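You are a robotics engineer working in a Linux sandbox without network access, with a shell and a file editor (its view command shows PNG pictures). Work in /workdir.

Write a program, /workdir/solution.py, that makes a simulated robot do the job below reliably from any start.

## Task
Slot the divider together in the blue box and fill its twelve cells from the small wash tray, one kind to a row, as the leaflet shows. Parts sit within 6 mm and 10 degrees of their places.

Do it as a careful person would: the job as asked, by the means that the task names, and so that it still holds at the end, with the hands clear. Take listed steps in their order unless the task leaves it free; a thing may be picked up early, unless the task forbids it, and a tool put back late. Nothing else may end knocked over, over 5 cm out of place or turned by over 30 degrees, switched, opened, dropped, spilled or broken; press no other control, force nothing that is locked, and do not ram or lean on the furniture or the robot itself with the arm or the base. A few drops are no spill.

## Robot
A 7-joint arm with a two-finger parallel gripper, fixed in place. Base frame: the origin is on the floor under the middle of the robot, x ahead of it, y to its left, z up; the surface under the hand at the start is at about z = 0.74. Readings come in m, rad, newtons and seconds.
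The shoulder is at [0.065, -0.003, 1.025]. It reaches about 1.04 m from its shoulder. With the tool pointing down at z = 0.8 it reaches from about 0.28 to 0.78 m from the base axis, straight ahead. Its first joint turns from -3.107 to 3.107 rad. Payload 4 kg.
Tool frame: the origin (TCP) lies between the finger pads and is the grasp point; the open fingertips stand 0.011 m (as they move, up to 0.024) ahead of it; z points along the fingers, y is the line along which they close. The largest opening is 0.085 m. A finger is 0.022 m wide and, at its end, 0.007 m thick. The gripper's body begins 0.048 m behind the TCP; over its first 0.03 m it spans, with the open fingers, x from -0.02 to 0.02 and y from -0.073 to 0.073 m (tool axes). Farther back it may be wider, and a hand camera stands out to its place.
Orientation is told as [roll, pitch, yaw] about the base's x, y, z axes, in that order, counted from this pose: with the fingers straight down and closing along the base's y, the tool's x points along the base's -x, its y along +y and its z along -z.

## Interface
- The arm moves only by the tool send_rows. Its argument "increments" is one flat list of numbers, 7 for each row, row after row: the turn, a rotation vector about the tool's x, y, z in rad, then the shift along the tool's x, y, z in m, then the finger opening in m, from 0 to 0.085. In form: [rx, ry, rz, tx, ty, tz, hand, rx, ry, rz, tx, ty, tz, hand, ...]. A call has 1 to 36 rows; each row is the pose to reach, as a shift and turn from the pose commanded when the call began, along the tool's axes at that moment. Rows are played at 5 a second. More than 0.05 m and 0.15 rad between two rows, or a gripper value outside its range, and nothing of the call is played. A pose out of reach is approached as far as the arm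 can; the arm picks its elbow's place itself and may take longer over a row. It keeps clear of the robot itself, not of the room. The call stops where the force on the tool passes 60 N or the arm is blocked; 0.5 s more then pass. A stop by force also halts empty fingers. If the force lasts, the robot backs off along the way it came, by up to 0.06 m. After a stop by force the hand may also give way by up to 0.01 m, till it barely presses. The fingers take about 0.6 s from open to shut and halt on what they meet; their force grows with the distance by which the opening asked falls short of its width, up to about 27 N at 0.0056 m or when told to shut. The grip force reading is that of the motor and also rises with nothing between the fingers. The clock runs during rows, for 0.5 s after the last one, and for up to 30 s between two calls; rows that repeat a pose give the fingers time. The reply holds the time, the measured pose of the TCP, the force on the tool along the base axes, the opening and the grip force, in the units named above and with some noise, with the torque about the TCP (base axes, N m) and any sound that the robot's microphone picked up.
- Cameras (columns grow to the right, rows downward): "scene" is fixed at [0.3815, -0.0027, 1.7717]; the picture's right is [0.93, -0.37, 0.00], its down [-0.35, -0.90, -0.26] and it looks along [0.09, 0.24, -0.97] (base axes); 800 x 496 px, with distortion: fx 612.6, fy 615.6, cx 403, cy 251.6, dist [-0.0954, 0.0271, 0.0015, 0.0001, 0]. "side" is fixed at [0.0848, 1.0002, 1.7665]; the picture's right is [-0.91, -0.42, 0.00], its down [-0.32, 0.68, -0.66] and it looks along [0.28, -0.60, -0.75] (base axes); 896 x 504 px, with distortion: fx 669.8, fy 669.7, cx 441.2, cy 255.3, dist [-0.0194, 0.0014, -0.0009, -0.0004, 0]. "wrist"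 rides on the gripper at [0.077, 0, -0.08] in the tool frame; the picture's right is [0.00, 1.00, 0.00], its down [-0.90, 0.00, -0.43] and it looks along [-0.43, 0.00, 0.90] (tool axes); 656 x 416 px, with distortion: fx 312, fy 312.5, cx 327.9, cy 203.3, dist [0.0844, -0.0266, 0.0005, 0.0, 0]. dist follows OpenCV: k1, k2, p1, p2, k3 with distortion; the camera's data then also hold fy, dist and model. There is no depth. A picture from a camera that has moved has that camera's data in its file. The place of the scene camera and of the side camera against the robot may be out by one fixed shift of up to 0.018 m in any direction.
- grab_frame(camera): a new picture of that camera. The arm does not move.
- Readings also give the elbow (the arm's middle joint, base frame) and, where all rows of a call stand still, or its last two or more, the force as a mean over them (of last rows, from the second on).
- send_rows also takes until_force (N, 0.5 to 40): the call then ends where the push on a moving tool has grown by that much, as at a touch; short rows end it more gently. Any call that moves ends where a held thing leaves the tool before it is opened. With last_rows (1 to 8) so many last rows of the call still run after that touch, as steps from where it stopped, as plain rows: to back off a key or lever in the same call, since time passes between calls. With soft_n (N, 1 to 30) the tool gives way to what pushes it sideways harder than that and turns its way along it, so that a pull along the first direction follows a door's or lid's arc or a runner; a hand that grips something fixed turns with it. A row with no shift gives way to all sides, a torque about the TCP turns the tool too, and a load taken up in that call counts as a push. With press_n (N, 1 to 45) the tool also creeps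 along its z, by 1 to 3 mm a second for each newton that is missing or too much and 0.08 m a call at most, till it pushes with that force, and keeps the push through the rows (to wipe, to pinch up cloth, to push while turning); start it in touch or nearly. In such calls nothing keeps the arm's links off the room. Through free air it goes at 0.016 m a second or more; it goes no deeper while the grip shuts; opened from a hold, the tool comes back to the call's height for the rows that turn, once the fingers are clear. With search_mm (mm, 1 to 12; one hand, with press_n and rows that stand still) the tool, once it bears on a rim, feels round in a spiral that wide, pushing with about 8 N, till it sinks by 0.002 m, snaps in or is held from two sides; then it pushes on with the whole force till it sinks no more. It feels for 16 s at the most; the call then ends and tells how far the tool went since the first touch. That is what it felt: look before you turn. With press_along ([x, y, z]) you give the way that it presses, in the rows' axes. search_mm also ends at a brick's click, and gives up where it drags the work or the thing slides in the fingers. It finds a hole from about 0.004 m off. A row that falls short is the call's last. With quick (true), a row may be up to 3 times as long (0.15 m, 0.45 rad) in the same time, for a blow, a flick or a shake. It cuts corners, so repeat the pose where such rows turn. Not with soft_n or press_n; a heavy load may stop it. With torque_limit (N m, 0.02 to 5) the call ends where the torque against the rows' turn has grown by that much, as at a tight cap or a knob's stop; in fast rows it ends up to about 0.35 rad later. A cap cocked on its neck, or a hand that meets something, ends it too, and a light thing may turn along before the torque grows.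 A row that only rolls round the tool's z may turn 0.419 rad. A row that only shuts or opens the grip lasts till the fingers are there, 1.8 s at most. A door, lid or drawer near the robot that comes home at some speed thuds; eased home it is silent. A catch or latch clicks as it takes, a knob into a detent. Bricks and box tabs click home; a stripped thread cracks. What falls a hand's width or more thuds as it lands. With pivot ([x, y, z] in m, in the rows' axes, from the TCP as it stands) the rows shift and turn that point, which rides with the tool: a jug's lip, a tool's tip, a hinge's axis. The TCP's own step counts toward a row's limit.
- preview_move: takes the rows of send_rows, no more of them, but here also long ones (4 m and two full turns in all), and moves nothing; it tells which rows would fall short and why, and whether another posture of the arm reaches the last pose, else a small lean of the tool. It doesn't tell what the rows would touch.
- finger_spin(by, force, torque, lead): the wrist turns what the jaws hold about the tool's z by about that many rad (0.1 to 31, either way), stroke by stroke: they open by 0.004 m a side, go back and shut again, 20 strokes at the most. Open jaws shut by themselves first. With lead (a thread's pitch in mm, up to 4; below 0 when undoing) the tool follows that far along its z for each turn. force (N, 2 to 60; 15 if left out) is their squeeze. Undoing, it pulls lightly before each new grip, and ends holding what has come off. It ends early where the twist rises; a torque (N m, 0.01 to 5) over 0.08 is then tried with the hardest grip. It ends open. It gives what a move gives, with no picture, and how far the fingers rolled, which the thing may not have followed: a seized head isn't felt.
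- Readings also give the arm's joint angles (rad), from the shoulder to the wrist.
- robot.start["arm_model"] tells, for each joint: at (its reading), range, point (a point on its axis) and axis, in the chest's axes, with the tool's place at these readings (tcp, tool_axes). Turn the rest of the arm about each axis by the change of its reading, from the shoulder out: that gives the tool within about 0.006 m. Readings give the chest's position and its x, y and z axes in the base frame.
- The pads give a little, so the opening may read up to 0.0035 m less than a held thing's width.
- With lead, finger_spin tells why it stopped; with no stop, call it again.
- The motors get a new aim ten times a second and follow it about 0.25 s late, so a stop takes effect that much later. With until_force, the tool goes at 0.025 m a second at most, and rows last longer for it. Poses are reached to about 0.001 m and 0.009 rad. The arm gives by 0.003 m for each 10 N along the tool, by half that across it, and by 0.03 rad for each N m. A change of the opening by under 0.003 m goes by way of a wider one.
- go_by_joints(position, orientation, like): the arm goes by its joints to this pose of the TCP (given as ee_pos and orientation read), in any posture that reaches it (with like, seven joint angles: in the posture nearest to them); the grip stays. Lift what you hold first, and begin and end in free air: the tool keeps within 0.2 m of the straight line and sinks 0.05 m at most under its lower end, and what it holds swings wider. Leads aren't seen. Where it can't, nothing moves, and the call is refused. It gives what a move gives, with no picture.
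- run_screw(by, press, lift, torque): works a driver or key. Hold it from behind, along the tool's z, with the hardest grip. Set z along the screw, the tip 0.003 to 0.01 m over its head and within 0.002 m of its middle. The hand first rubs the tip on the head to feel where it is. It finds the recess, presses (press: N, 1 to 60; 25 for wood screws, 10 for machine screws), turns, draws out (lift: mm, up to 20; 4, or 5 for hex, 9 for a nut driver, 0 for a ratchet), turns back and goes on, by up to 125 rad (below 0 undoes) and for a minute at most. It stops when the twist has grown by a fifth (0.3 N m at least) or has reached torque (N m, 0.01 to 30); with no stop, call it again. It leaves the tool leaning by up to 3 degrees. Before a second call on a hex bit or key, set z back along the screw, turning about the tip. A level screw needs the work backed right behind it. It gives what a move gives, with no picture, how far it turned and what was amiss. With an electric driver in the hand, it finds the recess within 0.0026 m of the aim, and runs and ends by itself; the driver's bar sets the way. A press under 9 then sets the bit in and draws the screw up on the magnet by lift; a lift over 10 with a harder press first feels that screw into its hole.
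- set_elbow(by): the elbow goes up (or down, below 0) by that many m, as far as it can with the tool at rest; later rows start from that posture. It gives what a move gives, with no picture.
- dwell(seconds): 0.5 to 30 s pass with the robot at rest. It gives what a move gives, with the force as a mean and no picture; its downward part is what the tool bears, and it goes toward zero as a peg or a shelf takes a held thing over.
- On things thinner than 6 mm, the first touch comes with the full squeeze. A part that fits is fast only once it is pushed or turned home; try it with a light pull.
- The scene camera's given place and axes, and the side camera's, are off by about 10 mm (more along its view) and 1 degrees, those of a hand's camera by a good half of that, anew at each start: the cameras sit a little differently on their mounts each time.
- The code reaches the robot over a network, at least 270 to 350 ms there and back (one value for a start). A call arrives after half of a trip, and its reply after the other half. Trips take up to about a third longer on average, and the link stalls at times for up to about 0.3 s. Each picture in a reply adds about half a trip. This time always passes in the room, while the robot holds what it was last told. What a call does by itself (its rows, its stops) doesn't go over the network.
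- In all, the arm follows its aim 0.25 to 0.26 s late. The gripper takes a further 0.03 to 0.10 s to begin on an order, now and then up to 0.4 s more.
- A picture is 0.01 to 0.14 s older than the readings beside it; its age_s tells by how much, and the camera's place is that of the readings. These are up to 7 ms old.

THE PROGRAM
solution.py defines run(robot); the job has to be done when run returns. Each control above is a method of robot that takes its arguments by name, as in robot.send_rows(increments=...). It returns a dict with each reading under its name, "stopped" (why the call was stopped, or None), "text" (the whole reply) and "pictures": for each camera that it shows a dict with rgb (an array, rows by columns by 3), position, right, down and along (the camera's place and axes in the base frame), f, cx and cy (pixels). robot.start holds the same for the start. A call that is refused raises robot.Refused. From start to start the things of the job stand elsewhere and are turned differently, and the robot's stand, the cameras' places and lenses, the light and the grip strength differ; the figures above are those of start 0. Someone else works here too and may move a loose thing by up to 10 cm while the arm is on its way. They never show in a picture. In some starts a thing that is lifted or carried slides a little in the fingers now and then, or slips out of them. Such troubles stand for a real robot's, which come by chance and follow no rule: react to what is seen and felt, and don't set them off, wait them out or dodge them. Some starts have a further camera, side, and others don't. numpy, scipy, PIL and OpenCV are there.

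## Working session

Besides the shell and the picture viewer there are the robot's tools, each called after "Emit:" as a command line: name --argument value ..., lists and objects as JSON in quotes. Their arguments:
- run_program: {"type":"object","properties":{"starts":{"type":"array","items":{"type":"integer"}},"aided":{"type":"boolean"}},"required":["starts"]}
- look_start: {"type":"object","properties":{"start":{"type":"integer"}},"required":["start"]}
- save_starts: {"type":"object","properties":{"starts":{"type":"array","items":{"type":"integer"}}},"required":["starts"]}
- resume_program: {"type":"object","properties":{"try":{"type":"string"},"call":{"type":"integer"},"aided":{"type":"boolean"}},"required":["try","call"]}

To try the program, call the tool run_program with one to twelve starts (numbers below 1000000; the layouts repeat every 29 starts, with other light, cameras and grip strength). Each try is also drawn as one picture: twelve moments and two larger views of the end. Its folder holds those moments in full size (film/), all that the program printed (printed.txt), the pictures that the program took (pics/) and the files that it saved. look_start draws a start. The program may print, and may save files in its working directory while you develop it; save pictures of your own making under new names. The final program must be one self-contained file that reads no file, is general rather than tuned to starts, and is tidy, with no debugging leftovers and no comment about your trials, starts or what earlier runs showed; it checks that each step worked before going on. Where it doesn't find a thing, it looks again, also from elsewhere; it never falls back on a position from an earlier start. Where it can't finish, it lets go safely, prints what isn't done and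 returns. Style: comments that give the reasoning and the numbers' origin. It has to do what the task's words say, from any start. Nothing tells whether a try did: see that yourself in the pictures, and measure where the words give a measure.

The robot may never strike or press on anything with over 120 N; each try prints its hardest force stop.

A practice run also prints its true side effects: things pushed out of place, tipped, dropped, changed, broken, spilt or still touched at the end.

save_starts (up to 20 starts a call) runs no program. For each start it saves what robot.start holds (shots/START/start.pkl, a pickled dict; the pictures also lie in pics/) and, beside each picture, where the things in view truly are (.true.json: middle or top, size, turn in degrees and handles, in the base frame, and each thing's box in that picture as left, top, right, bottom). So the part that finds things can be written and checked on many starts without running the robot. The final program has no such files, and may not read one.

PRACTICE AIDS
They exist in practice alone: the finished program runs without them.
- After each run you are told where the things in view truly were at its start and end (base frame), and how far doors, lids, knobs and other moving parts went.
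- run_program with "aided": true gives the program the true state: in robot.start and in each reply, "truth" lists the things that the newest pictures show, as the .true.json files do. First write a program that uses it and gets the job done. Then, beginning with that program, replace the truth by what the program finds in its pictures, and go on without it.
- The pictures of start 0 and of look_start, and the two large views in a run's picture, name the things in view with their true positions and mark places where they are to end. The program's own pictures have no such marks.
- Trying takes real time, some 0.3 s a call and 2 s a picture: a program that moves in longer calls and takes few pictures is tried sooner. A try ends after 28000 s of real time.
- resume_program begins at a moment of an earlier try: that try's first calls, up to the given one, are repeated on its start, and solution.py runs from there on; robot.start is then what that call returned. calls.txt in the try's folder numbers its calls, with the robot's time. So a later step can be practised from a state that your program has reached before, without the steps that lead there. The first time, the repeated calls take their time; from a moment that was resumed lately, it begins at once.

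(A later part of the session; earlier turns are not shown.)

```bash
cd /workdir && cat src/g_plan.py
```

```text
CARRY_Z = BENCH_Z + 0.082
BOX_FLOOR = 0.006
COLUMNS = (-0.063, -0.021, 0.021, 0.063)
PLACES = ([("long strip", 0, y, 0) for y in (0.021, -0.021)]
          + [("short strip", x, 0, 90) for x in (0, -0.042, 0.042)]
          + [(kind, x, y, 0) for kind, y in zip(PROFILES, (0.042, 0, -0.042)) for x in COLUMNS])
WIDTH = {"long strip": 0.003, "short strip": 0.003, "hose tail": 0.016, "red nipple": 0.023, "green coupling": 0.022}


def seat(box, place):
    kind, x, y, angle = place
    return Thing(kind, box.at([x, y, BOX_FLOOR]), box.R @ about_z(angle * DEG))


def symmetry(kind):
    return np.pi if kind in STRIP_HALF else np.pi / 3


def turned_copies(thing, step):
    return [Thing(thing.kind, thing.p, about_z(angle) @ thing.R) for angle in np.arange(0, 6.28, step)]


def hand_for(held, goal):
    R = goal.R @ held.R.T
    return goal.p - R @ held.p, R


def lift_for(thing):
    return max(CARRY_Z - thing.corners()[:, 2].min(), 0.04)


class Hold(Thing):
    def __init__(self, kind, p, R, width, sweep=0.0):
        super().__init__(kind, -p @ R, R.T)
        self.width, self.sweep = width, sweep
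        self.span = width + STRIP_HEIGHT * np.sin(sweep)

    def closing(self, part, share=0.0):
        tipped = Thing(part.kind, part.p, part.R @ turn([-np.sign(part.R[2, 1]) * self.sweep, 0, 0]))
        p, R = hand_for(self, tipped)
        gap = self.span + share * (self.width - self.span)
        aside = np.sign(R[:, 1] @ part.R[:, 2]) * (gap - self.width) / 2
        return (p + R @ [0, aside, tip_ahead(self.width) - tip_ahead(gap)], R), gap


def top_grips(part, lowest, sweep=0.0):
    if part.kind in STRIP_HALF:
        pitches, azimuths = (0, 10, -10, 20, -20, 28, -28), (0, 180)
    else:
        pitches, azimuths = (0, 12, -12, 24, -24, 33, 41, 48), range(0, 360, 15)
    holds = []
    for pitch, azimuth in np.array(list(itertools.product(pitches, azimuths))) * DEG:
        R = tool_axes(azimuth) @ turn([0, pitch, 0])
        sin, cos = abs(np.sin(pitch)), np.cos(pitch)
        pad = [-0.007 * np.sin(pitch), 0, tip_ahead(WIDTH[part.kind]) - 0.004]
        height = lowest + 0.004 * cos + (0.011 - 0.007 * sin) * sin
        holds.append(Hold(part.kind, height * UP - R @ pad, R, WIDTH[part.kind], sweep))
    return holds


def scoop_grips(strip):
    return [held for sweep in (45 * DEG, 52 * DEG) for held in top_grips(strip, -0.003, sweep)]


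def grip_at(kind, tip, y, z, width):
    return Hold(kind, tip - tip_ahead(width) * z, np.c_[np.cross(y, z), y, z], width)


def upper_side(part):
    return np.arctan2(part.R[2, 1], part.R[2, 0])


def lying_grips(part, pitches, by_foot=False):
    height = part.at(0.046 * UP)[2] - part.corners()[:, 2].min()
    width = 0.024 if by_foot else WIDTH[part.kind]
    holds = []
    for pitch, roll, side in itertools.product(np.array(pitches) * DEG, np.array([0, 18, -18]) * DEG, (1, -1)):
        sin, cos, outward = np.sin(pitch), np.cos(pitch), heading(upper_side(part) + roll)
        if by_foot:
            tip = (0.012 - 0.011 * sin) * UP - 0.006 * sin * outward
        else:
            depth = np.clip(height - 0.0025 - 0.024 * abs(roll), 0.005, 0.009)
            tip = (0.046 - 0.011 * sin * np.clip(3 * cos, -1, 1)) * UP + (0.011 * abs(cos) - depth) * outward
        holds.append(grip_at(part.kind, tip, side * np.cross(UP, outward), -cos * UP - sin * outward, width))
    return holds


def end_grips(part):
    length = PROFILES[part.kind][-1][2]
    holds = []
    for roll, side in itertools.product(np.arange(-45, 46, 15) * DEG, (1, -1)):
        z = -heading(upper_side(part) + roll)
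        holds.append(grip_at(part.kind, length / 2 * UP + 0.005 * (1 - abs(roll)) * z, side * UP, z, length))
    return holds


def flat_grips(part):
    face = np.array([0, np.sign(part.R[2, 1]), 0])
    roll = np.clip(np.arctan2(part.R[2, 2], abs(part.R[2, 1])), -25 * DEG, 25 * DEG)
    outward, across = np.cos(roll) * face + np.sin(roll) * UP, np.cos(roll) * UP - np.sin(roll) * face
    end = STRIP_HALF[part.kind] - 0.007
    holds = []
    for pitch, along, side in itertools.product(np.array([0, 15, -15, 30, -30]) * DEG, (0, 0.025, -0.025, end, -end), (1, -1)):
        depth = 0.0005 + STRIP_HEIGHT / 2 * abs(np.sin(roll)) - 0.011 * abs(np.sin(pitch))
        tip = [along, 0, STRIP_HEIGHT / 2] - depth * outward
        if abs(along) < end or pitch == 0:
            holds.append(grip_at(part.kind, tip, side * across, [np.sin(pitch), 0, 0] - np.cos(pitch) * outward, STRIP_HEIGHT))
    return holds


class Patch:
    def __init__(self, bench, mask, height):
        self.bench, self.height, self.p, self.size = bench, height, bench.p, np.inf
        self.apart = ndimage.distance_transform_edt(~mask) * CELL

    def distance(self, points):
        local = self.bench.local(points) + [MAP_LENGTH, 0, 0]
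        cell = np.clip(np.round(local[..., :2] / CELL), 0, np.array(self.apart.shape[::-1]) - 1).astype(int)
        beyond = np.linalg.norm(local[..., :2] - cell * CELL, axis=-1) - CELL
        return np.hypot(np.maximum(self.apart[cell[..., 1], cell[..., 0]], beyond),
                        np.maximum(local[..., 2] - self.height, 0))


class Clutter:
    def __init__(self, bench, views, things):
        self.grid = plan_grid(bench)
        known = np.zeros(self.grid.shape[:2], np.uint8)
        for thing in things:
            fill_hull(known, (bench.local(thing.corners())[:, :2] + [MAP_LENGTH, 0]) / CELL, 1)

        def covered(height):
            bare = sightings(views, self.grid + height * UP, "bench").max(0)
            mask = ndimage.binary_closing(bare.filled(1) < 0.5, np.ones((4, 4)))
            mask = ndimage.binary_fill_holes(mask) & (cv2.dilate(known, np.ones((3, 3))) == 0)
            return ndimage.binary_fill_holes(ndimage.binary_opening(mask, np.ones((5, 5)))), np.ma.getmaskarray(bare)

        (low, unseen), (high, _) = covered(0.001), covered(0.024)
        self.bulk = Patch(bench, low | high, 0.032)
        self.rims = Patch(bench, high & ~ndimage.binary_erosion(high, iterations=3), 0.03)
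        self.room = ndimage.distance_transform_edt(np.pad(~(low | unseen), 1))[1:-1, 1:-1] * CELL


class Planner:
    def __init__(self, bench, solids, clutter=None):
        self.bench, self.solids, self.clutter = bench, solids, clutter
        self.everything = solids + ([clutter.bulk] if clutter else [])
        self.known = {}

    def strain(self, pose, width, opening, lift):
        key = (width, opening, *np.round(pose[0], 4), *np.round(pose[1].ravel(), 3))
            self.known[key] = self.weigh(pose, width, opening, lift)

    def weigh(self, pose, width, opening, lift):
        above = backed_off(pose, lift)
        if not (reachable(*pose) and reachable(*above) and reachable(*raised(pose, lift))):
            return np.inf
        body = min(body_gap(self.everything, *pose), body_gap(self.solids, *above))
        fingers = finger_gap(self.solids, *pose, opening) if body > 0.004 else 0
        if fingers < 0.001:
            return np.inf
        coming = [(*backed_off(pose, distance), opening) for distance in (0.007, 0.014, 0.021) if abs(pose[1][2, 1]) > 0.1]
        closing = [(*pose, gap) for gap in np.arange(width + 0.001, opening, 0.009)]
        if any(finger_gap(self.solids[1:], *stage) <= 0.0004 for stage in coming + closing):
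            return np.inf
        q, span = posture(*above)
        return (0.04 / body + 0.004 / fingers + 0.2 * q[6] ** 2 + 0.2 * q[4] ** 2 + 2 * ramp(span, 0.69, 0.73)
                + 3 * (1 + pose[1][2, 2]) + 4 * abs(pose[1][2, 1]) + 3 * ramp(q[5], 0.6, 0.3)
                + 3 * (finger_gap([self.clutter.bulk], *pose, opening) < 0.002))

    def best_goal(self, held, goals, extra=0):
        costs = np.add([self.strain(hand_for(held, goal), held.width, held.width + 0.008, lift_for(goal))
                        for goal in goals], extra)
        return (costs.min(), goals[costs.argmin()]) if goals else (np.inf, None)

    def picks(self, part, holds):
        options = []
        for held in holds:
            for margin, penalty in ((0.02, 0), (0.009, 1.5)):
                opening = held.span + margin
                cost = self.strain(held.closing(part)[0], held.span, opening, lift_for(part)) + penalty
                for pose, gap in (held.closing(part, share) for share in (0.25, 0.5, 0.75, 1) if held.sweep):
                    cost = cost if finger_gap(self.solids, *pose, gap) > 0.001 else np.inf
                cost += 30 * abs(held.middle[0]) * (part.kind in STRIP_HALF) + 20 * held.sweep
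                if cost < np.inf:
                    options.append((cost, held, opening))
                    break
        return sorted(options, key=lambda option: option[0])

    def ease(self, part, holds):
        return min([cost for cost, _, _ in self.picks(part, holds)] + [np.inf])

    def transfer(self, part, holds, goals, extra=0):
        best = (np.inf, None)
        for cost, held, opening in self.picks(part, holds):
            if cost + 1.5 > best[0]:
                break
            more, goal = self.best_goal(held, goals, extra)
            if cost + more < best[0]:
                best = (cost + more, (held, opening, goal))
        return best[1]

    def free_spots(self, count=6):
        grid = self.clutter.grid[::4, ::4]
        room = self.clutter.room[::4, ::4].copy()
        for solid in self.solids[1:]:
            room = np.minimum(room, solid.distance(grid + 0.02 * UP))
        room[abs(np.linalg.norm((grid - SHOULDER)[..., :2], axis=2) - 0.53) > 0.2] = 0
        spots = []
        while len(spots) < count and room.max() > 0.03:
            spots.append(grid[np.unravel_index(room.argmax(), room.shape)])
            room[np.linalg.norm(grid - spots[-1], axis=2) < 0.06] = 0
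        return spots

    def stands(self, kind):
        stands = [goal for spot in self.free_spots() for goal in turned_copies(Thing(kind, spot, np.eye(3)), 30 * DEG)]
        return [goal for goal in stands if self.is_free(goal)]

    def is_free(self, goal):
        return (gap_to(self.everything[1:], goal.points() + 0.017 * UP) > 0.009
                and self.bench.local(goal.corners())[:, 1].min() > 0.015)

    def rim_beds(self, strip, box):
        beds = {}
        for way, x in itertools.product((0, 180), (0.009, -0.033)):
            for skew in (0, 20, -20) if strip.kind == "long strip" else (0,):
                towards = heading(box.yaw + (way + skew) * DEG)
                bed = laid_flat(strip, box.at(BOX_HEIGHT * UP) + x * towards, towards)
                beds[bed] = self.ease(bed, scoop_grips(bed)) if strip.kind == "long strip" else 10
            if strip.kind == "short strip":
                beds[bed.moved(np.r_[0.004 * towards - 0.001 * UP, 20 * DEG * np.cross(towards, UP)])] = 0
        return {bed: cost for bed, cost in beds.items() if cost < np.inf}

    def bench_beds(self, part):
        spots = list(itertools.product(self.free_spots(), np.arange(0, 360, 30) * DEG))
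        if part.kind in STRIP_HALF:
            beds = [laid_flat(part, spot - STRIP_HEIGHT / 2 * heading(yaw), heading(yaw)) for spot, yaw in spots]
            return {bed: 0 for bed in beds if self.is_free(bed)}
        flat = turn([97 * DEG, 0, 0]) @ about_z(np.pi / 2 - upper_side(part))
        beds = [Thing(part.kind, spot + 0.016 * UP - 0.022 * (about_z(yaw) @ flat)[:, 2], about_z(yaw) @ flat)
                for spot, yaw in spots]
        return {bed: self.ease(bed, lying_grips(bed, (46, 54, 62))) for bed in beds}

    def ways_out(self, part):
        solids, points = self.solids[1:], part.points()
        around = np.vstack([points, part.at(0.04 * UP) + prism(0.03, 0, 0)])
        least = min(gap_to(solids, points), 0.002) - 0.001
        shifts = [length * heading(angle * DEG) for angle in range(0, 360, 15) for length in (0.025, 0.045)]
        shifts = [shift for shift in shifts
                  if all(gap_to(solids, points + share * shift) > least for share in (0.1, 0.2, 0.4, 0.6, 0.8))]
        return sorted(shifts, key=lambda shift: -gap_to(solids, points + shift) - gap_to(solids, around + shift))[:6]

    def stroke(self, part):
        if part.kind in PROFILES and part.lean < 50 * DEG:
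            top, shifts = max(part.corners(), key=lambda point: point[2]), [-0.012 * unit(part.R[:, 2] * [1, 1, 0])]
        else:
            top = part.at(0.019 * UP) + UP * (STRIP_THICK / 2 if part.kind in STRIP_HALF else 0.016)
            shifts = self.ways_out(part)
        outward = np.arctan2(top[1], top[0])
        for shift, lean, swing in itertools.product(shifts, (0, 15, 30, 45), sorted(range(-120, 121, 30), key=abs)):
            R = turn(lean * DEG * heading(outward - np.pi / 2)) @ tool_axes(outward + np.pi + swing * DEG)
            p = top - R @ [-0.011 * np.clip(5 * R[2, 0], -1, 1), 0, tip_ahead(0)]
            if max(self.strain((p + share * shift, R), 0.0, 0.0, 0.08) for share in (0, 0.5, 1)) < np.inf:
                return (p, R), shift
        return None

    def viewpoint(self, target, distance, direction, yaw, opening, held=None):
        outward = unit((target - SHOULDER) * [1, 1, 0])
        options = itertools.product((0, 10, 20, 30, 40, 50), range(-180, 180, 15), (0, 0.05, 0.1))
        for lean, swing, back in sorted(options, key=lambda o: o[0] / 10 + abs(o[1]) / 20 + o[2] * 50):
            aim = unit(direction + np.tan(lean * DEG) * outward)
            pose = eye_pose(target, distance + back, aim, yaw + swing * DEG)
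            if (reachable(*pose) and pose[0][2] > CARRY_Z + 0.025 and body_gap(self.solids, *pose) > 0.03
                    and self.clearance(pose, opening, held) > 0.015):
                return pose
        raise Trouble("no place to look from")

    def clearance(self, pose, opening, held):
        if not reachable(*pose, slack=0.3):
            return -1.0
        gaps = [body_gap(self.solids, *pose), finger_gap(self.solids, *pose, opening)]
        if held:
            gaps.append(2 * gap_to(self.solids, held.carried(*pose).points()))
        return min(gaps)

    def route(self, start, end, opening, held):
        enough = min(0.02, *(self.clearance(pose, opening, held) - 0.001 for pose in (start, end)))
        direct = between(start, end)
        halfway = direct[len(direct) // 2]
        asides = sorted(itertools.product((0, -0.08), (0, 0.08, -0.06, -0.14), (0, 0.04, 0.12)), key=np.linalg.norm)
        best = (0.003, None)
        ways = itertools.product((between, swing_between), np.array(asides) @ self.bench.R.T, ([halfway], [start, end]))
        for join, aside, vias in ways:
            stops = [start, *((p + aside, R) for p, R in vias if aside.any()), end]
            path = [pose for leg in zip(stops, stops[1:]) for pose in join(*leg)]
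            gap = np.inf
            for pose in path:
                gap = min(gap, self.clearance(pose, opening, held))
                if gap < min(best[0], enough):
                    break
            if gap >= max(enough, 0):
                return path
            if gap > best[0]:
                best = (gap, path)
        if best[1] is None:
            raise Trouble("no clear way for the hand")
        return best[1]
```

```bash
cd /workdir && cat src/h_job.py | head -330
```

```text
SURVEY = [(-0.55, 0.15, -130), (-0.72, 0.04, -90), (-0.9, 0.2, -70), (-0.66, 0.2, -90), (-0.42, 0.2, -50),
          (-0.38, 0.04, -90), (-0.16, 0.02, -90), (-0.2, 0.16, -110), (-0.14, 0.36, -90), (-0.16, 0.32, -45)]


def room_solids(bench):
    return [Solid(bench.at([-1, 0.3, -0.1]), bench.R, [1.1, 0.3, 0.1]),
            Solid(bench.at([0.5, 0, 0]), bench.R, [0.5, 3, 3]),
            Solid(bench.at([0, 1.05, 0]), bench.R, [3, 0.5, 3]),
            Solid([0.04, 0.04, 0.64], np.eye(3), [0.13, 0.18, 0.1]),
            Solid([-0.055, 0.17, 1.3], np.eye(3), [0.02, 0.02, 0.6], True)]


class Job:
    def __init__(self, robot):
        self.robot, self.arm = robot, Arm(robot)
        self.fix = np.zeros(6)
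        self.bench = self.box = self.clutter = self.held = None
        self.boards, self.parts, self.done = [], [], set()
        self.bumps, self.effort = [], 0
        self.random = np.random.default_rng(0)

    def things(self, *without):
        return ([thing for thing in [self.box] + self.parts if thing not in without]
                + [seat(self.box, place) for place in self.done if place not in without])

    def planner(self, *without):
        solids, bench = room_solids(self.bench), self.bench
        if not self.boards:
            solids.append(Solid(bench.at([-1, 0.45, 0]), bench.R, [0.85, 0.13, 0.27]))
        if not self.clutter:
            solids.append(Solid(bench.at([-1, 0.275, 0]), bench.R, [1, 0.275, 0.066]))
        for thing in self.boards + (self.things(*without) if self.clutter else []):
            solids += thing.solids()
        if without:
            solids += self.bumps + [self.clutter.rims] * bool(without[0].lean > 25 * DEG and without[0].middle[2] < BENCH_Z + 0.027)
        return Planner(bench, solids, self.clutter)

    def picture(self, tag=None):
        reply = self.robot.grab_frame(camera="wrist")
        record(self, reply, tag)  #DBG
        return HandView(reply["pictures"]["wrist"], self.fix, self.arm.width)

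    def screen(self, views, without):
        solids = [solid for thing in self.things(without) for solid in thing.solids()]
        for view in views:
            view.screens = solids

    def route_to(self, pose, opening=None):
        return self.planner().route(self.arm.aim, pose, max(self.arm.width, opening or 0), self.held)

    def follow(self, path, opening=None):
        try:
            self.arm.move(path, opening)
        finally:
            self.check_hold()
        self.arm.tidy_elbow()

    def travel(self, pose, opening=None):
        self.follow(self.route_to(pose, opening), opening)

    def look(self, wishes, tag=None):
        views = []
        for wish in wishes:
            try:
                path = self.route_to(self.planner().viewpoint(*wish, self.arm.width, self.held))
            except Trouble as trouble:
                say('   no look:', trouble)  #DBG
                continue
            self.follow(path)
            views.append(self.picture(tag))
        return views

    def look_round(self, target, distances, tag=None):
        yaws = np.arctan2(target[1], target[0]) + np.array([80, 180, 280]) * DEG
        return self.look([(target, distance, unit(0.45 * heading(yaw) - UP), yaw)
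                          for distance, yaw in zip(distances, yaws)], tag)

    def begin(self):
        corner, yaw, _ = find_bench([View(self.robot.start["pictures"]["scene"])])
        self.bench = Thing("bench", corner, about_z(yaw))
        self.reset_posture()

    def reset_posture(self):
        x, y, z = self.bench.local(self.arm.p)
        self.arm.play(between(self.arm.aim, (self.bench.at([min(x, -0.25), y, max(z, 0.33)]), self.arm.R)), 0.01)
        x, y, angle = SURVEY[0]
        self.arm.by_joints(*self.planner().viewpoint(self.bench.at([x, y, 0]), 0.42, -UP, self.bench.yaw + angle * DEG, 0.01))

    def survey(self):
        first = self.clutter is None
        spots = SURVEY if first else SURVEY + self.random.uniform(-1, 1, np.shape(SURVEY)) * [0.04, 0.04, 30]
        self.arm.rest(0.01)
        views = self.look([(self.bench.at([x, y, 0]), 0.42, -UP, self.bench.yaw + angle * DEG) for x, y, angle in spots], 'survey')
        if first:
            self.map_room(views)
        if not any(map(self.note_box, reversed(views))) and first:
            raise Trouble("the blue box is not in sight")
        close = self.look_round(self.box.at(0.03 * UP), (0.22, 0.2, 0.28), 'box') if first else self.box_views()
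        if first:
            self.set_camera_right(views + close)
            self.map_room(views)
        self.box = refine(self.box, close, freedom(0.005, 0, 0.05), (6, 3))
        say('box', self.box.p * 1e3, self.box.yaw / DEG, 'fix', self.fix * 1e3, np.array([agreement(self.box, [v]) for v in close]))  #DBG
        if min(agreement(self.box, [view]) for view in close) < 0.6:
            raise Trouble("the pictures of the box disagree")

        self.parts = []
        self.review(close)
        self.screen(views + close, None)
        vacant = [seat(self.box, place) for place in PLACES if place not in self.done]
        for part in find_parts(self.bench, views + close, self.boards, self.box, self.things()[1:], vacant):
            places = [place for place in PLACES if sits_at(part, seat(self.box, place))]
            self.done.update(places)
            if not places:
                self.parts.append(part)
        self.clutter = Clutter(self.bench, views + close, self.things())
        say('SURVEY done', len(self.done), 'parts', dict(collections.Counter(p.kind for p in self.parts)), [(p.kind, round(p.lean / DEG)) for p in self.parts if p.lean > .05])  #DBG

    def review(self, views):
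        filling = any(place[0] in PROFILES for place in self.done)
        amiss = {place for place in self.done if (place[0] in PROFILES) == filling and not self.is_seated(place, views)}
        self.done -= amiss
        return not amiss

    def box_views(self):
        return [self.track_box(tool_axes(self.bench.yaw + swing * DEG)) for swing in (-160, -90, -20)]

    def check_box(self):
        if not self.review(self.box_views()):
            raise Trouble("a part does not sit as it should")
        return True

    def set_camera_right(self, views):
        spots = [(view, spot) for view in views for spot in [spot_box(view)] if spot is not None]
        self.note_box(spots[-1][0])
        steady = [view for view, spot in spots if np.linalg.norm(spot[:2] - self.box.p[:2]) < 0.045]
        box, fix = calibrate(self.box, steady)
        if len(steady) < 4 or min(agreement(box, [view]) for view in steady) < 0.5:
            raise Trouble("the box was moved")
        self.box, self.fix = box, fix
        for view in views:
            view.correct(fix)

    def map_room(self, views):
        self.bench = refine(self.bench, views, freedom(0.02, 0, 0.03), (30, 12, 4))
        self.boards = find_boards(self.bench, views)

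    def note_box(self, view):
        spot = spot_box(view)
        if spot is None:
            return False
        like = self.box.yaw if self.done else np.arctan2(spot[1], spot[0]) - np.pi / 2
        box = Thing("box", [*spot[:2], BENCH_Z], about_z(like + wrap(spot[2] - like, np.pi)))
        self.box = refine(box, [view], freedom(0.005, 0, 0.05), (12, 6, 3))
        return True

    def look_at(self, target, distance, R, tag=None):
        down, along = (R @ CAMERA_AXES).T[1:]
        return self.look([(target + 0.24 * distance * down, distance, along, yaw_and_tilt(R)[0])], tag)

    def track_box(self, R):
        for _ in range(3):
            for view in self.look_at(self.box.at(BOX_HEIGHT * UP), 0.23, R, 'hover' if self.held else 'done'):
                if self.held:
                    self.measure_hold(view)
                self.screen([view], self.box)
                box = refine(self.box, [view], freedom(0.003, 0, 0.02), (7, 4, 3))
                say('   box', self.box.local(box.p) * 1e3, wrap(box.yaw - self.box.yaw) / DEG, agreement(box, [view]), against(self, box))  #DBG
                if agreement(box, [view]) > 0.75:
                    self.box = box
                    return view
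            self.find_box_again()
        raise Trouble("the box cannot be made out")

    def find_box_again(self):
        for swing in (-90, -130, -50):
            R = tool_axes(self.bench.yaw + swing * DEG, [0, 0.25, 0])
            if any(map(self.note_box, self.look_at(self.box.middle, 0.42, R, 'refind'))):
                return
        raise Trouble("the box is not where it was")

    def is_seated(self, place, views):
        goal = seat(self.box, place)
        self.screen(views, place)
        if goal.kind in STRIP_HALF:
            part = refine(goal, views, freedom(0.0005, 0, 0.005), (3,))
        else:
            part = sharpen(goal, views, freedom(0.002, 0, 0.02), (6, 4, 3))
        say('   seated?', place, goal.local(part.p) * 1e3, wrap(part.yaw - goal.yaw) / DEG, agreement(part, views), against(self, part))  #DBG
        return agreement(part, views) > 0.35 and sits_at(part, goal)

    def plan(self, part, places):
        planner = self.planner(part)
        strip, lying = part.kind in STRIP_HALF, part.lean > 25 * DEG
        seats = [goal for place in places for goal in turned_copies(seat(self.box, place), symmetry(part.kind))]
        choices = [top_grips(part, lowest) for lowest in ((0.017, 0.026) if strip else (0.043, 0.049)) if part.lean < 50 * DEG]
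        if strip and part.lean > 60 * DEG and part.p[2] > BENCH_Z + 0.04:
            choices.append(scoop_grips(part))
        for holds in choices if strip or not lying else ():
            plan = planner.transfer(part, holds, seats)
            if plan:
                return *plan[:2], None
        if lying and not strip:
            choices.append(lying_grips(part, (10, 25, 38, 46, 54, 62, 70)))
        stands = planner.stands(part.kind)
        for holds in choices:
            plan = planner.transfer(part, holds, stands, [3 * np.linalg.norm(goal.p - self.box.p) for goal in stands])
            if plan:
                return plan
        if not lying:
            return None
        beds = planner.rim_beds(part, self.box) if strip and places else planner.bench_beds(part)
        choices = [flat_grips(part)] if strip else [
            lying_grips(part, range(60, 150, 10)) + lying_grips(part, range(90, 150, 10), by_foot=True), end_grips(part)]
        plans = (planner.transfer(part, holds, list(beds), list(beds.values())) for holds in choices)
        return next(filter(None, plans), None)

    def drag(self, part, pose, shift):
        self.travel(raised(pose, 0.08), 0.0)
        self.arm.creep(raised(pose, 0.008))
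        if not self.arm.creep(raised(pose, -0.008), 3, 0.002):
            pressed = raised(self.arm.aim, -0.002)
            self.arm.play([pressed])
            self.arm.creep((pressed[0] + shift, pressed[1]), 10, 0.002)
        self.arm.rise(0.08)
        part.p = part.p + shift

    def inspect(self, part):
        views = self.look_round(part.middle, (0.19, 0.19, 0.19), 'inspect')
        if len(views) < 2:
            raise Trouble(f"no good view of a {part.kind}")
        self.screen(views, part)
        explain(views, self.things(part)[1:])
        fit = sharpen(part, views, freedom(0.003, 0.003, 0.05, 0.05), (10, 6, 3))
        if agreement(fit, views) < 0.7:
            other = fit_fallen([part] + any_way_up([part.kind], part.middle), views)
            fit = other if agreement(other, views) > agreement(fit, views) + 0.08 else fit
        fit = at_rest(by_notches(fit, views) if fit.kind in STRIP_HALF else fit)
        say('   inspect', fit.p, fit.lean / DEG, agreement(fit, views), overlap(fit, views)[1], against(self, fit))  #DBG
        if agreement(fit, views) < 0.4:
            raise Trouble(f"a {part.kind} is not where it was")
        part.p, part.R = fit.p, fit.R

    def locate(self, part, views):
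        self.screen(views, part)
        explain(views, self.things(part)[1:])
        if part.kind in STRIP_HALF:
            fit = fit_standing([Thing(kind, part.p, part.R) for kind in STRIP_HALF], views)
        else:
            fit = refine(part, views, freedom(0.003, 0, 0.01), (10, 5, 3))
            fit = turn_to_hex(fit, views, 10) if part.lean < 5 * DEG else fit
        say('   above', part.local(fit.p) * 1e3, wrap(fit.yaw - part.yaw) / DEG, agreement(fit, views), overlap(fit, views)[1], against(self, fit))  #DBG
        if fit.kind != part.kind or not is_there(fit, views, 0.42):
            raise Trouble(f"a {part.kind} is not where it was")
        part.p, part.R = fit.p, fit.R

    def pick(self, part, held, opening):
        arm, above = self.arm, backed_off(held.closing(part)[0], lift_for(part))
        if part.kind in STRIP_HALF and part.lean < 3 * DEG:
            views = [v for swing in (-25, 25) for v in self.look_at(part.middle, 0.26, about_z(swing * DEG) @ above[1], 'strip')]
            self.locate(part, views or [self.picture('strip')])
        self.travel(above, opening)
        if part.kind in PROFILES:
            self.locate(part, [self.picture('above')])
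        pose, _ = held.closing(part)
        arm.move(between(arm.aim, backed_off(pose, 0.04), 0.02))
        if not (arm.settle(pose) or arm.settle(pose)) and np.linalg.norm(arm.p - pose[0]) > 0.004:
            self.bumps += [Solid(arm.p + arm.R @ [0, side * (opening / 2 + 0.005), tip_ahead(opening)], arm.R, [0.008, 0.002, 0.001])
                           for side in (-1, 1)]
            arm.creep(backed_off(pose, 0.04), 12)
            raise Trouble(f"the fingers met something beside a {part.kind}")
        if held.sweep:
            poses, gaps = zip(*(held.closing(part, share) for share in np.repeat(np.linspace(0, 1, 8), 2)))
            arm.play([pose, *poses[:-1]], gaps)
            pose = arm.aim
        elif held.width == STRIP_HEIGHT:
            arm.rest(held.width + 0.006)
            arm.creep(raised(pose, -0.003), 2, 0.001)
        arm.rest(0.0)
        if not 0.4 * held.width < arm.width < held.width + 0.003:
            arm.rest(opening)
            arm.creep(backed_off(pose, 0.04), 12)
            raise Trouble(f"the fingers missed a {part.kind}")
        self.parts.remove(part)
        self.bumps = []
        held.p += [1, 0, 1] * ((pose[0] - arm.p) @ arm.R)
        self.held, self.source = held, held.carried(arm.p, arm.R)
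        arm.creep(backed_off(arm.aim, 0.025), 12)
        self.check_hold()
        self.follow(between(arm.aim, raised(arm.aim, lift_for(held.carried(*arm.aim))), 0.02))

    def check_hold(self):
        if self.held and self.arm.width < 0.4 * self.held.width:
            kind, self.held = self.held.kind, None
            raise Trouble(f"a {kind} slipped from the fingers")

    def measure_hold(self, view):
        part, (p, R) = self.held.carried(*view.tool), view.tool
        if part.kind in STRIP_HALF:
            fit = refine(part, [view], np.c_[[0.001 * part.R[:, 0], 0.0003 * R[:, 1]], np.zeros((2, 3))], (7, 3))
            self.held.p = fit.seen_from(p, R).p
        fit = self.held.carried(p, R); say('   hold', (fit.middle - part.middle) @ R * 1e3, agreement(fit, [view]), against(self, part), against(self, fit))  #DBG
        view.clear *= 1 - silhouette(view, [self.held.carried(p, R)], 3)

    def lower(self, goal, entry):
        arm, pose = self.arm, hand_for(self.held, goal)
        self.travel(raised(pose, lift_for(goal)))
        force0, moment0 = arm.rest()
        arm.settle(raised(pose, entry))
        for _ in range(5):
            self.check_hold()
            if arm.creep(raised(pose, -0.007), 3, 0.002):
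                return False, np.zeros(3)
            self.check_hold()
            if arm.p[2] - pose[0][2] < 0.002:
                return True, None
            force, moment = arm.rest(sink=0.0015)
            say('   lean', (arm.p - pose[0]) @ goal.R * 1e3, (force - force0) @ goal.R, (moment - moment0) @ goal.R)  #DBG
            if (force - force0)[2] > 1.5:
                break
        lever = np.cross(UP, moment - moment0 - np.cross(self.held.carried(arm.p, arm.R).middle - arm.p, force - force0))
        return arm.p[2] - pose[0][2] < (0.012 if goal.lean < 25 * DEG else 0.007), -unit(lever + 1e-9)

    def let_go(self):
        part, self.held = self.held.carried(self.arm.p, self.arm.R), None
        self.arm.rest(self.arm.width + 0.008)
        self.arm.creep(raised(self.arm.aim, 0.02), 12)
        self.arm.rise(lift_for(part) - 0.02)
```

```bash
cd /workdir && cat src/h_job.py | tail -n +331; cat src/x_debug.py
```

```text
        return part

    def set_down(self, goal):
        landed, _ = self.lower(goal, 0.02)
        if not landed and goal is not self.source:
            self.bumps += goal.solids()
            raise Trouble(f"a {goal.kind} cannot be set down there")
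        self.let_go()
        self.parts.append(goal)

    def put_in(self, places):
        nudge = np.zeros(3)
        for _ in range(7):
            choices = [(place, goal) for place in places
                       for goal in turned_copies(seat(self.box, place), symmetry(place[0]))]
            cost, goal = self.planner().best_goal(self.held, [goal for _, goal in choices])
            if cost == np.inf:
                raise Trouble("the hand has no room at the box")
            place = next(place for place, other in choices if other is goal)
            before = self.box
            self.track_box(hand_for(self.held, goal)[1])
            if np.abs(self.box.corners() - before.corners()).max() > 0.008:
                continue
            goal = goal.seen_from(before.p, before.R).carried(self.box.p + nudge, self.box.R)
            home, away = self.lower(goal, 0.044 if goal.kind in STRIP_HALF else 0.03)
            if home:
                self.let_go()
                return place
            say('   BLOCKED', away @ self.box.R)  #DBG
            nudge += (0.0009 if goal.kind in STRIP_HALF else 0.0015) * away
            self.arm.rise(lift_for(self.held.carried(*self.arm.aim)))
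        raise Trouble(f"a {self.held.kind} does not go in")

    def confirm(self, place):
        self.done.add(place)
        if not self.is_seated(place, [self.track_box(tool_axes(yaw_and_tilt(self.arm.R)[0]))]):
            self.check_box()

    def move_on(self, part, places):
        say('==', part.kind, part.p, round(part.lean / DEG))  #DBG
        if part.lean > 0.1 * DEG:
            self.inspect(part)
        plan = self.plan(part, places)
        if not plan:
            return False
        held, opening, goal = plan
        say('   plan pitch', round(np.arctan2(held.R[0, 2], -held.R[2, 2]) / DEG), opening, 'via', goal and (self.bench.local(goal.p), round(goal.lean / DEG)))  #DBG
        self.pick(part, held, opening)
        if goal:
            self.set_down(goal)
        else:
            self.confirm(self.put_in(places))
        return True

    def step(self, kind):
        places = [place for place in PLACES if place[0] == kind and place not in self.done]
        strays = [part for part in self.parts if (abs(self.box.local(part.middle)[:2]) < BOX_HALF + 0.005).all()]
        parts = sorted(strays or [part for part in self.parts if part.kind == kind], key=urgency)
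        if any(self.move_on(part, places if part.kind == kind else []) for part in parts):
            return
        if not any(self.make_room(part) for part in parts):
            raise Trouble(f"no {kind} can be taken")

    def make_room(self, part):
        stroke = part.lean > 15 * DEG and self.effort % 4 < 3 and self.planner(part).stroke(part)
        if stroke:
            say('   DRAG', stroke[1] @ self.bench.R * 1e3)  #DBG
            self.drag(part, *stroke)
            return True
        seated = {seat(self.box, place): place for place in self.done if place[0] in PROFILES}
        apart = {other: np.linalg.norm(other.at(0.04 * UP) - part.at(0.04 * UP)) for other in [*self.parts, *seated]}
        for other in sorted((other for other in apart if 0 < apart[other] < 0.09), key=apart.get):
            if other in seated:
                self.done.remove(seated[other])
                self.parts.append(other)
            if self.move_on(other, []):
                return True
        return False

    def make_safe(self):
        self.arm.rest()
        with contextlib.suppress(Trouble):
            self.check_hold()
        lowest = self.held.carried(*self.arm.aim).corners()[:, 2].min() if self.held else self.arm.p[2] - 0.05
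        if lowest < CARRY_Z:
            self.arm.rise(CARRY_Z - lowest)
        if self.held:
            self.set_down(self.source)

    def work(self):
        self.begin()
        kinds = list(dict.fromkeys(place[0] for place in PLACES))
        surveyed, most_done = False, 0
        while True:
            left = [place[0] for place in PLACES if place[0] in kinds and place not in self.done]
            try:
                if self.arm.joints[5] < 0:
                    self.make_safe()
                    self.reset_posture()
                if not surveyed:
                    self.make_safe()
                    self.survey()
                    surveyed = True
                elif left:
                    self.step(left[0])
                elif self.check_box():
                    final(self)  #DBG
                    return
            except (Trouble, self.robot.Refused) as trouble:
                print(f"{trouble}; looking again")
                say('TROUBLE', trouble)  #DBG
                surveyed = False
            self.effort = 0 if len(self.done) > most_done else self.effort + 1
            most_done = max(most_done, len(self.done))
            if self.effort > 24:
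                if not left or left[0] in STRIP_HALF:
                    return
                kinds.remove(left[0])
                self.effort = 0


def urgency(part):
    return (part.lean > 5 * DEG) != (part.kind in STRIP_HALF), np.linalg.norm(part.p - SHOULDER)


def sits_at(part, goal):
    return (part.kind == goal.kind and np.linalg.norm(part.middle - goal.middle) < 0.0055 and part.lean < 8 * DEG
            and abs(wrap(part.yaw - goal.yaw, symmetry(part.kind))) < 7.5 * DEG)


def run(robot):
    job = Job(robot)
    job.work()
    with contextlib.suppress(Trouble, robot.Refused):
        job.make_safe()
    missing = collections.Counter(place[0] for place in PLACES if place not in job.done)
    if missing:
        say('NOT DONE', dict(missing))  #DBG
        print("Not in place:", ", ".join(f"{count} x {kind}" for kind, count in missing.items()))


import pickle, time, traceback
np.set_printoptions(precision=2, suppress=True, linewidth=220)
_log = []; _out = []
def say(*a):
    a = [round(float(x), 3) if isinstance(x, (float, np.floating)) else x for x in a]
    print(*a, file=_out[0] if _out else None, flush=True)
def _pack(t): return t and (t.kind, t.p.copy(), t.R.copy())
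def record(job, reply, tag):
    pic = dict(reply['pictures']['wrist'])
    _log.append(dict(pictures={'wrist': pic}, tag=tag or '', reading=job.arm.reply, fix=job.fix, bench=_pack(job.bench), box=_pack(job.box), held=_pack(job.held),
                     boards=[_pack(b) for b in job.boards], parts=[_pack(p) for p in job.parts], done=set(job.done)))
    say('   pic', len(_log) - 1, tag)
def against(job, p):
    T = job.arm.reply.get('truth')
    if not T: return ''
    c = p.at([0, 0, .023 if p.kind == 'box' else .019 if 'strip' in p.kind else PROFILES[p.kind][-1][2] / 2])
    t = min((t for t in T if p.kind.split()[0] in t['name']), key=lambda t: np.linalg.norm(t['centre'] - c), default=None)
    if t is None or np.linalg.norm(t['centre'] - c) > .03: return 'T?'
    return f"T{((c - t['centre']) * 1e3).round(1)} {wrap(p.yaw - t['yaw'] * DEG, np.pi / 3 if p.kind in PROFILES else np.pi) / DEG:.1f} tilt {t['tilt']}"
def final(job):
    T = job.arm.reply.get('truth')
    if not T: return
    N = {'long divider strip':'long strip','short divider strip':'short strip','brass hose tail':'hose tail','red capped nipple':'red nipple','green collared coupling':'green coupling'}
    b = [t for t in T if 'box' in t['name']][0]; y = job.box.yaw + wrap(b['yaw'] * DEG - job.box.yaw, np.pi)
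    box = Thing('box', [*b['centre'][:2], BENCH_Z], about_z(y)); E = []
    for t in T:
        if t['name'] in N:
            g = min((seat(box, p) for p in PLACES if p[0] == N[t['name']]), key=lambda g: np.linalg.norm(g.p[:2] - t['centre'][:2]))
            E.append([np.linalg.norm(g.p - [*t['centre'][:2], t['foot_top_z'][0]]) * 1e3, abs(wrap(g.yaw - t['yaw'] * DEG, symmetry(g.kind))) / DEG, t['tilt']])
    say('FINAL', len(E), 'worst mm/yaw/tilt', np.max(E, 0))
_run = run
def run(robot):
    _out[:] = [open('out.txt', 'w')]; _log.clear(); t0 = time.process_time()
    try: _run(robot)
    except Exception: say('CRASH', traceback.format_exc()); raise
    finally:
        say('cpu', time.process_time() - t0)
        pickle.dump(dict(log=_log, start=robot.start), open('log.pkl', 'wb'))
```

```bash
cd /workdir && python sumup.py 024 | cut -c1-1500; cat src/x_drop.py; cat sumup.py reg.py; cat src/x_res.py; ls runs | tail -8
```

```text
024_start9 !the box was moved | S 0 {l2, s3} [] | B:long | B:short | H:hose[0.6 1.7 5.4][0.6 1.7 5.4]t0 | DROP hose tail box | !a hose tail slipped | S 6 {h2} [] | B:hose | B:hose | B:hose | B:hose | B:hose | B:hose | B:hose | !a hose tail does not go in | S 7 {h2} [] | DROP hose tail lift | !a hose tail slipped | S 8 {h1} [(hose tail, 100)] | nolook | nolook | !no good view of a hose tail | S 8 {h1} [(hose tail, 100)] | nolook | nolook | !no good view of a hose tail | S 8 {h1} [(hose tail, 101)] | nolook | nolook | !no good view of a hose tail | RESULT 8
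024_start21 S 0 {l2, s3} [] | !a short slipped | S 2 {s3} [] | DROP hose tail box | !a hose tail slipped | S 6 {h3} [] | DROP hose tail lift | !a hose tail slipped | S 8 {h1} [(hose tail, 98)] | DRAG [11.63 43.47  0.  ] | via:green | via:hose | via:hose | DROP red nipple way | !a red nipple slipped | S 10 {r3} [(red nipple, 97)] | via:red | !a red nipple cannot be set down there | S 12 {r1} [(red nipple, 97)] | via:red | DROP green coupling way | !a green coupling slipped | S 13 {g4} [(green coupling, 98)] | DROP green coupling way | !a green coupling slipped | S 14 {g3} [(green coupling, 96), (green coupling, 98)] | via:green | via:green | DROP green coupling box | !a green coupling slipped | S 15 {g2} [(green coupling, 97), (green coupling, 56)] | via:green | via:green | via:green | FINAL 15 worst mm/yaw/tilt [2.54 4.   1.  ] | RESULT 17
024_start27 S 0 {l2, s3} [] | !a long slipped | S 0 {g3, s3, l2} [(long, 92)] | via:long | H:long[-0.6  1.1  2.8][-0.3 -0.4  2.8]t0 | DROP hose tail box | !a hose tail slipped | S 5 {h4} [] | DROP hose tail box | !a hose tail slipped | S 6 {g3, h3} [] | !a hose tail slipped | S 6 {h3, g4} [] | DROP hose tail lift | !a hose tail slipped | S 7 {h2} [(hose tail, 57)] | via:hose | DROP hose tail box | !a hose tail slipped | S 8 {g4} [] | !no hose tail can be taken | S 8 {g3, h1} [(hose tail, 18)] | !the fingers met something beside a hose tail | !the arm fell short of a pose | RESULT 8
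024_start28 S 0 {l2, s3} [] | B:long | DROP hose tail lift | !a hose tail slipped | S 8 {r4} [] | !no hose tail can be taken | S 8 {h1} [(hose tail, 92)] | via:hose | via:hose | via:hose | DROP red nipple lift | !a red nipple slipped | S 10 {r3} [(red nipple, 97)] | via:red | via:red | !the fingers missed a green coupling | S 16 {g1} [] | FINAL 15 worst mm/yaw/tilt [2.38 2.   0.  ] | RESULT 17

DROPS = dict(KINDS)
def _run(robot):
    rng = np.random.default_rng(int(abs(robot.start['pictures']['scene']['f']) * 1000) + SEED)
    job = Job(robot); budget = dict(DROPS); pick0, track0 = job.pick, job.track_box
    state = dict(at=None, n=-1)
    def drop(where):
        say('DROP', job.held.kind, where); state['at'] = None
        w = job.arm.width
        if rng.random() < .5: job.arm.play([job.arm.aim] * 3, w + .004)
        else: job.arm.play(between(job.arm.aim, (job.arm.aim[0] + [*rng.uniform(-.04, .04, 2), .02], job.arm.aim[1]), .015), w + .004)
        job.arm.rest(0.0); job.check_hold()
    def pick(part, held, opening):
        pick0(part, held, opening)
        key = 'strip' if part.kind in STRIP_HALF else 'fit'
        if len(job.done) > state['n'] and part.lean < .1:
            state['n'] = len(job.done)
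            if rng.random() < budget.get(key, 0):
                state['at'] = rng.choice(WHERE)
                if state['at'] == 'lift': drop('lift')
                if state['at'] == 'way':
                    t = rng.uniform(.2, .8); p, R = job.arm.aim; q = p + t * (job.box.p - p) * [1, 1, 0] + .03 * UP
                    with contextlib.suppress(Trouble): job.travel((q, R))
                    drop('way')
    lower0 = job.lower
    def lower(goal, entry):
        if state['at'] == 'box':
            p, R = raised(hand_for(job.held, goal), lift_for(goal))
            job.travel((p + [*rng.uniform(-.02, .02, 2), .01], R)); drop('box')
        return lower0(goal, entry)
    step0 = job.step
    class Stop(Exception): pass
    def step(kind):
        if kind in PROFILES and 'fit' not in DROPS: raise Stop
        step0(kind)
    job.pick, job.lower, job.step = pick, lower, step
    survey0 = job.survey; cnt = collections.Counter()
    def survey():
        cnt[len(job.done)] += 1
        if cnt[len(job.done)] > 3: raise Stop
        survey0()
    job.survey = survey
    with contextlib.suppress(Stop): job.work()
    say("RESULT", len(job.done))
print = (lambda P: lambda *a, **k: P(*a, **k) if k.get('file') else None)(print)
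import sys,glob,re,numpy as np
for d in sorted(sum((glob.glob(f'/workdir/runs/{a}*') for a in sys.argv[1:]),[]),key=lambda d:(d.split('_')[0],int(d.split('start')[1].split('_')[0]))):
    L=open(d+'/out.txt').read().splitlines(); cur=''; notes=[]
    for l in L:
        if l.startswith('=='): cur=l.split()[1]
        if 'BLOCKED' in l: notes.append('B:'+cur)
        if 'DRAG' in l or 'DROP' in l or 'RESULT' in l: notes.append(l.strip())
        if 'no look' in l: notes.append('nolook')
        if 'via (' in l: notes.append('via:'+cur)
        if l.strip().startswith('hold'):
            m=re.findall(r'T\[([^\]]*)\] (\S+) tilt (\d+)',l)
            if len(m)==2:
                e=[np.array(x[0].split(),float) for x in m]
                if max(abs(e[0]).max(),abs(e[1]).max())>2.3 or 3<int(m[0][2])<60: notes.append(f'H:{cur}{e[0]}{e[1]}t{m[0][2]}')
        if l.startswith(('TROUBLE','CRASH','FINAL','NOT DONE')): notes.append(l)
        if l.startswith('SURVEY'): notes.append(re.sub(r"[a-z]+ [a-z]+': |'",lambda m:m.group(0)[0].strip("'"),l).replace('SURVEY done','S').replace(' parts',''))
    print(d.split('/')[-1],' | '.join(notes).replace('TROUBLE ','!').replace(' strip','').replace(' from the fingers','').replace('g4, ','').replace('r4, ','').replace('h4, ',''))
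from dev import *
import dev,re,os,multiprocessing as mp
dev.say=lambda *a:None
def collect():
    for d in sorted(glob.glob('runs/0[1-9]*')):
        if d[5:8]<'014' or not os.path.exists(d+'/out.txt'): continue
        ks=[];last=None;prev=None
        for l in open(d+'/out.txt'):
            if l.startswith('   pic'): last=int(l.split()[1])
            if l.startswith('SURVEY'): ks.append(last)
        ks=[k for k in ks if not os.path.exists(f'reg/{d[5:]}_{k}.pkl')]
        if not ks or glob.glob(f'reg/{d[5:]}_*.pkl'): continue
        D=pickle.load(open(d+'/log.pkl','rb'))
        for k in ks:
            e=max(i for i in range(k) if D['log'][i]['tag']=='survey'); i=e
            while i>=0 and D['log'][i]['tag']=='survey' and e-i<10: i-=1
            L=D['log'][i+1:e+1]+D['log'][k-2:k+1]; T={}
            for r in L[1:]+D['log'][k+1:k+2]:
                for t in r['reading'].get('truth',[]): T[t['name'],tuple(np.round(np.array(t['centre'])/.004))]=t
            key=sorted((t['name'],t['tilt']//20,round(t['centre'][0],1)) for t in T.values())
            if T and k+1<len(D['log']) and key!=prev: pickle.dump((L,D['log'][k+1]|{'pictures':0},list(T.values())),open(f'reg/{d[5:]}_{k}.pkl','wb'))
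            prev=key
def case(f):
    L,n,T=pickle.load(open(f,'rb')); j=Job.__new__(Job)
    j.bench,j.box,j.boards,j.done,j.parts=Thing(*n['bench']),Thing(*n['box']),[Thing(*b) for b in n['boards']],set(L[-1]['done'])&set(n['done']),[]
    V=[view_of(r,n['fix']) for r in L]; j.screen(V,None); return j,V,T
def one(f):
    j,V,T=case(f); t=time.process_time()
    P=find_parts(j.bench,V,j.boards,j.box,j.things()[1:],[seat(j.box,p) for p in PLACES if p not in j.done]); notes=[]
    for p in P:
        e,s=versus(p,[t for t in T if 'box' not in t['name']])
        if e is None:
            if p.kind!='green coupling': notes.append(s)
        else:
            tl=float(s.split('/')[-1]); l=p.lean/DEG; dl=min(abs(l-tl),abs(180-l-tl))
            if np.linalg.norm(e[:3])>6 or e[4] or dl>12: notes.append(s)
    n=len(P)+len(j.done)
    return f[4:-4],n,round(time.process_time()-t),notes,min([p.dbg[0] for p in P]+[1]),min([p.dbg[1] for p in P]+[1])
if __name__=='__main__':
    os.makedirs('reg',exist_ok=True); collect()
    F=sorted(sum((glob.glob(f'reg/{a}*.pkl') for a in sys.argv[1:] or ['']),[]))
    R=mp.Pool(2).map(one,F,1)
    for r in R:
        if r[1]!=17 or r[3]: print(re.sub(' +',' ',' '.join(map(str,r[:4]))))
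    print(len(R),'cases; mean cpu',np.mean([r[2] for r in R]),'least',np.sort([r[4] for r in R])[:6],np.sort([r[5] for r in R])[:6])

def resumed(robot, run, k):
    import glob
    D = pickle.load(open(glob.glob(f'/workdir/runs/{run}/log.pkl')[0], 'rb')); r = D['log'][k]; T = lambda t: t and Thing(*t)
    j = Job(robot)
    j.bench, j.box, j.boards, j.parts, j.done, j.fix = T(r['bench']), T(r['box']), [T(b) for b in r['boards']], [T(p) for p in r['parts']], set(r['done']), r['fix']
    S = [i for i in range(k + 1) if D['log'][i]['tag'] in ('survey', 'box')][-10:]
    j.clutter = Clutter(j.bench, [HandView(D['log'][i]['pictures']['wrist'], j.fix, D['log'][i]['reading']['gripper_width']) for i in S], j.things())
    return j
def truth_of(job, name):
    return [(np.round(np.array(t['centre']) * 1e3, 1), t['tilt']) for t in job.arm.reply.get('truth', []) if name in t['name'] and t['tilt'] > 3]
023_start23
023_start24
023_start25
023_start26
024_start21
024_start27
024_start28
024_start9
```

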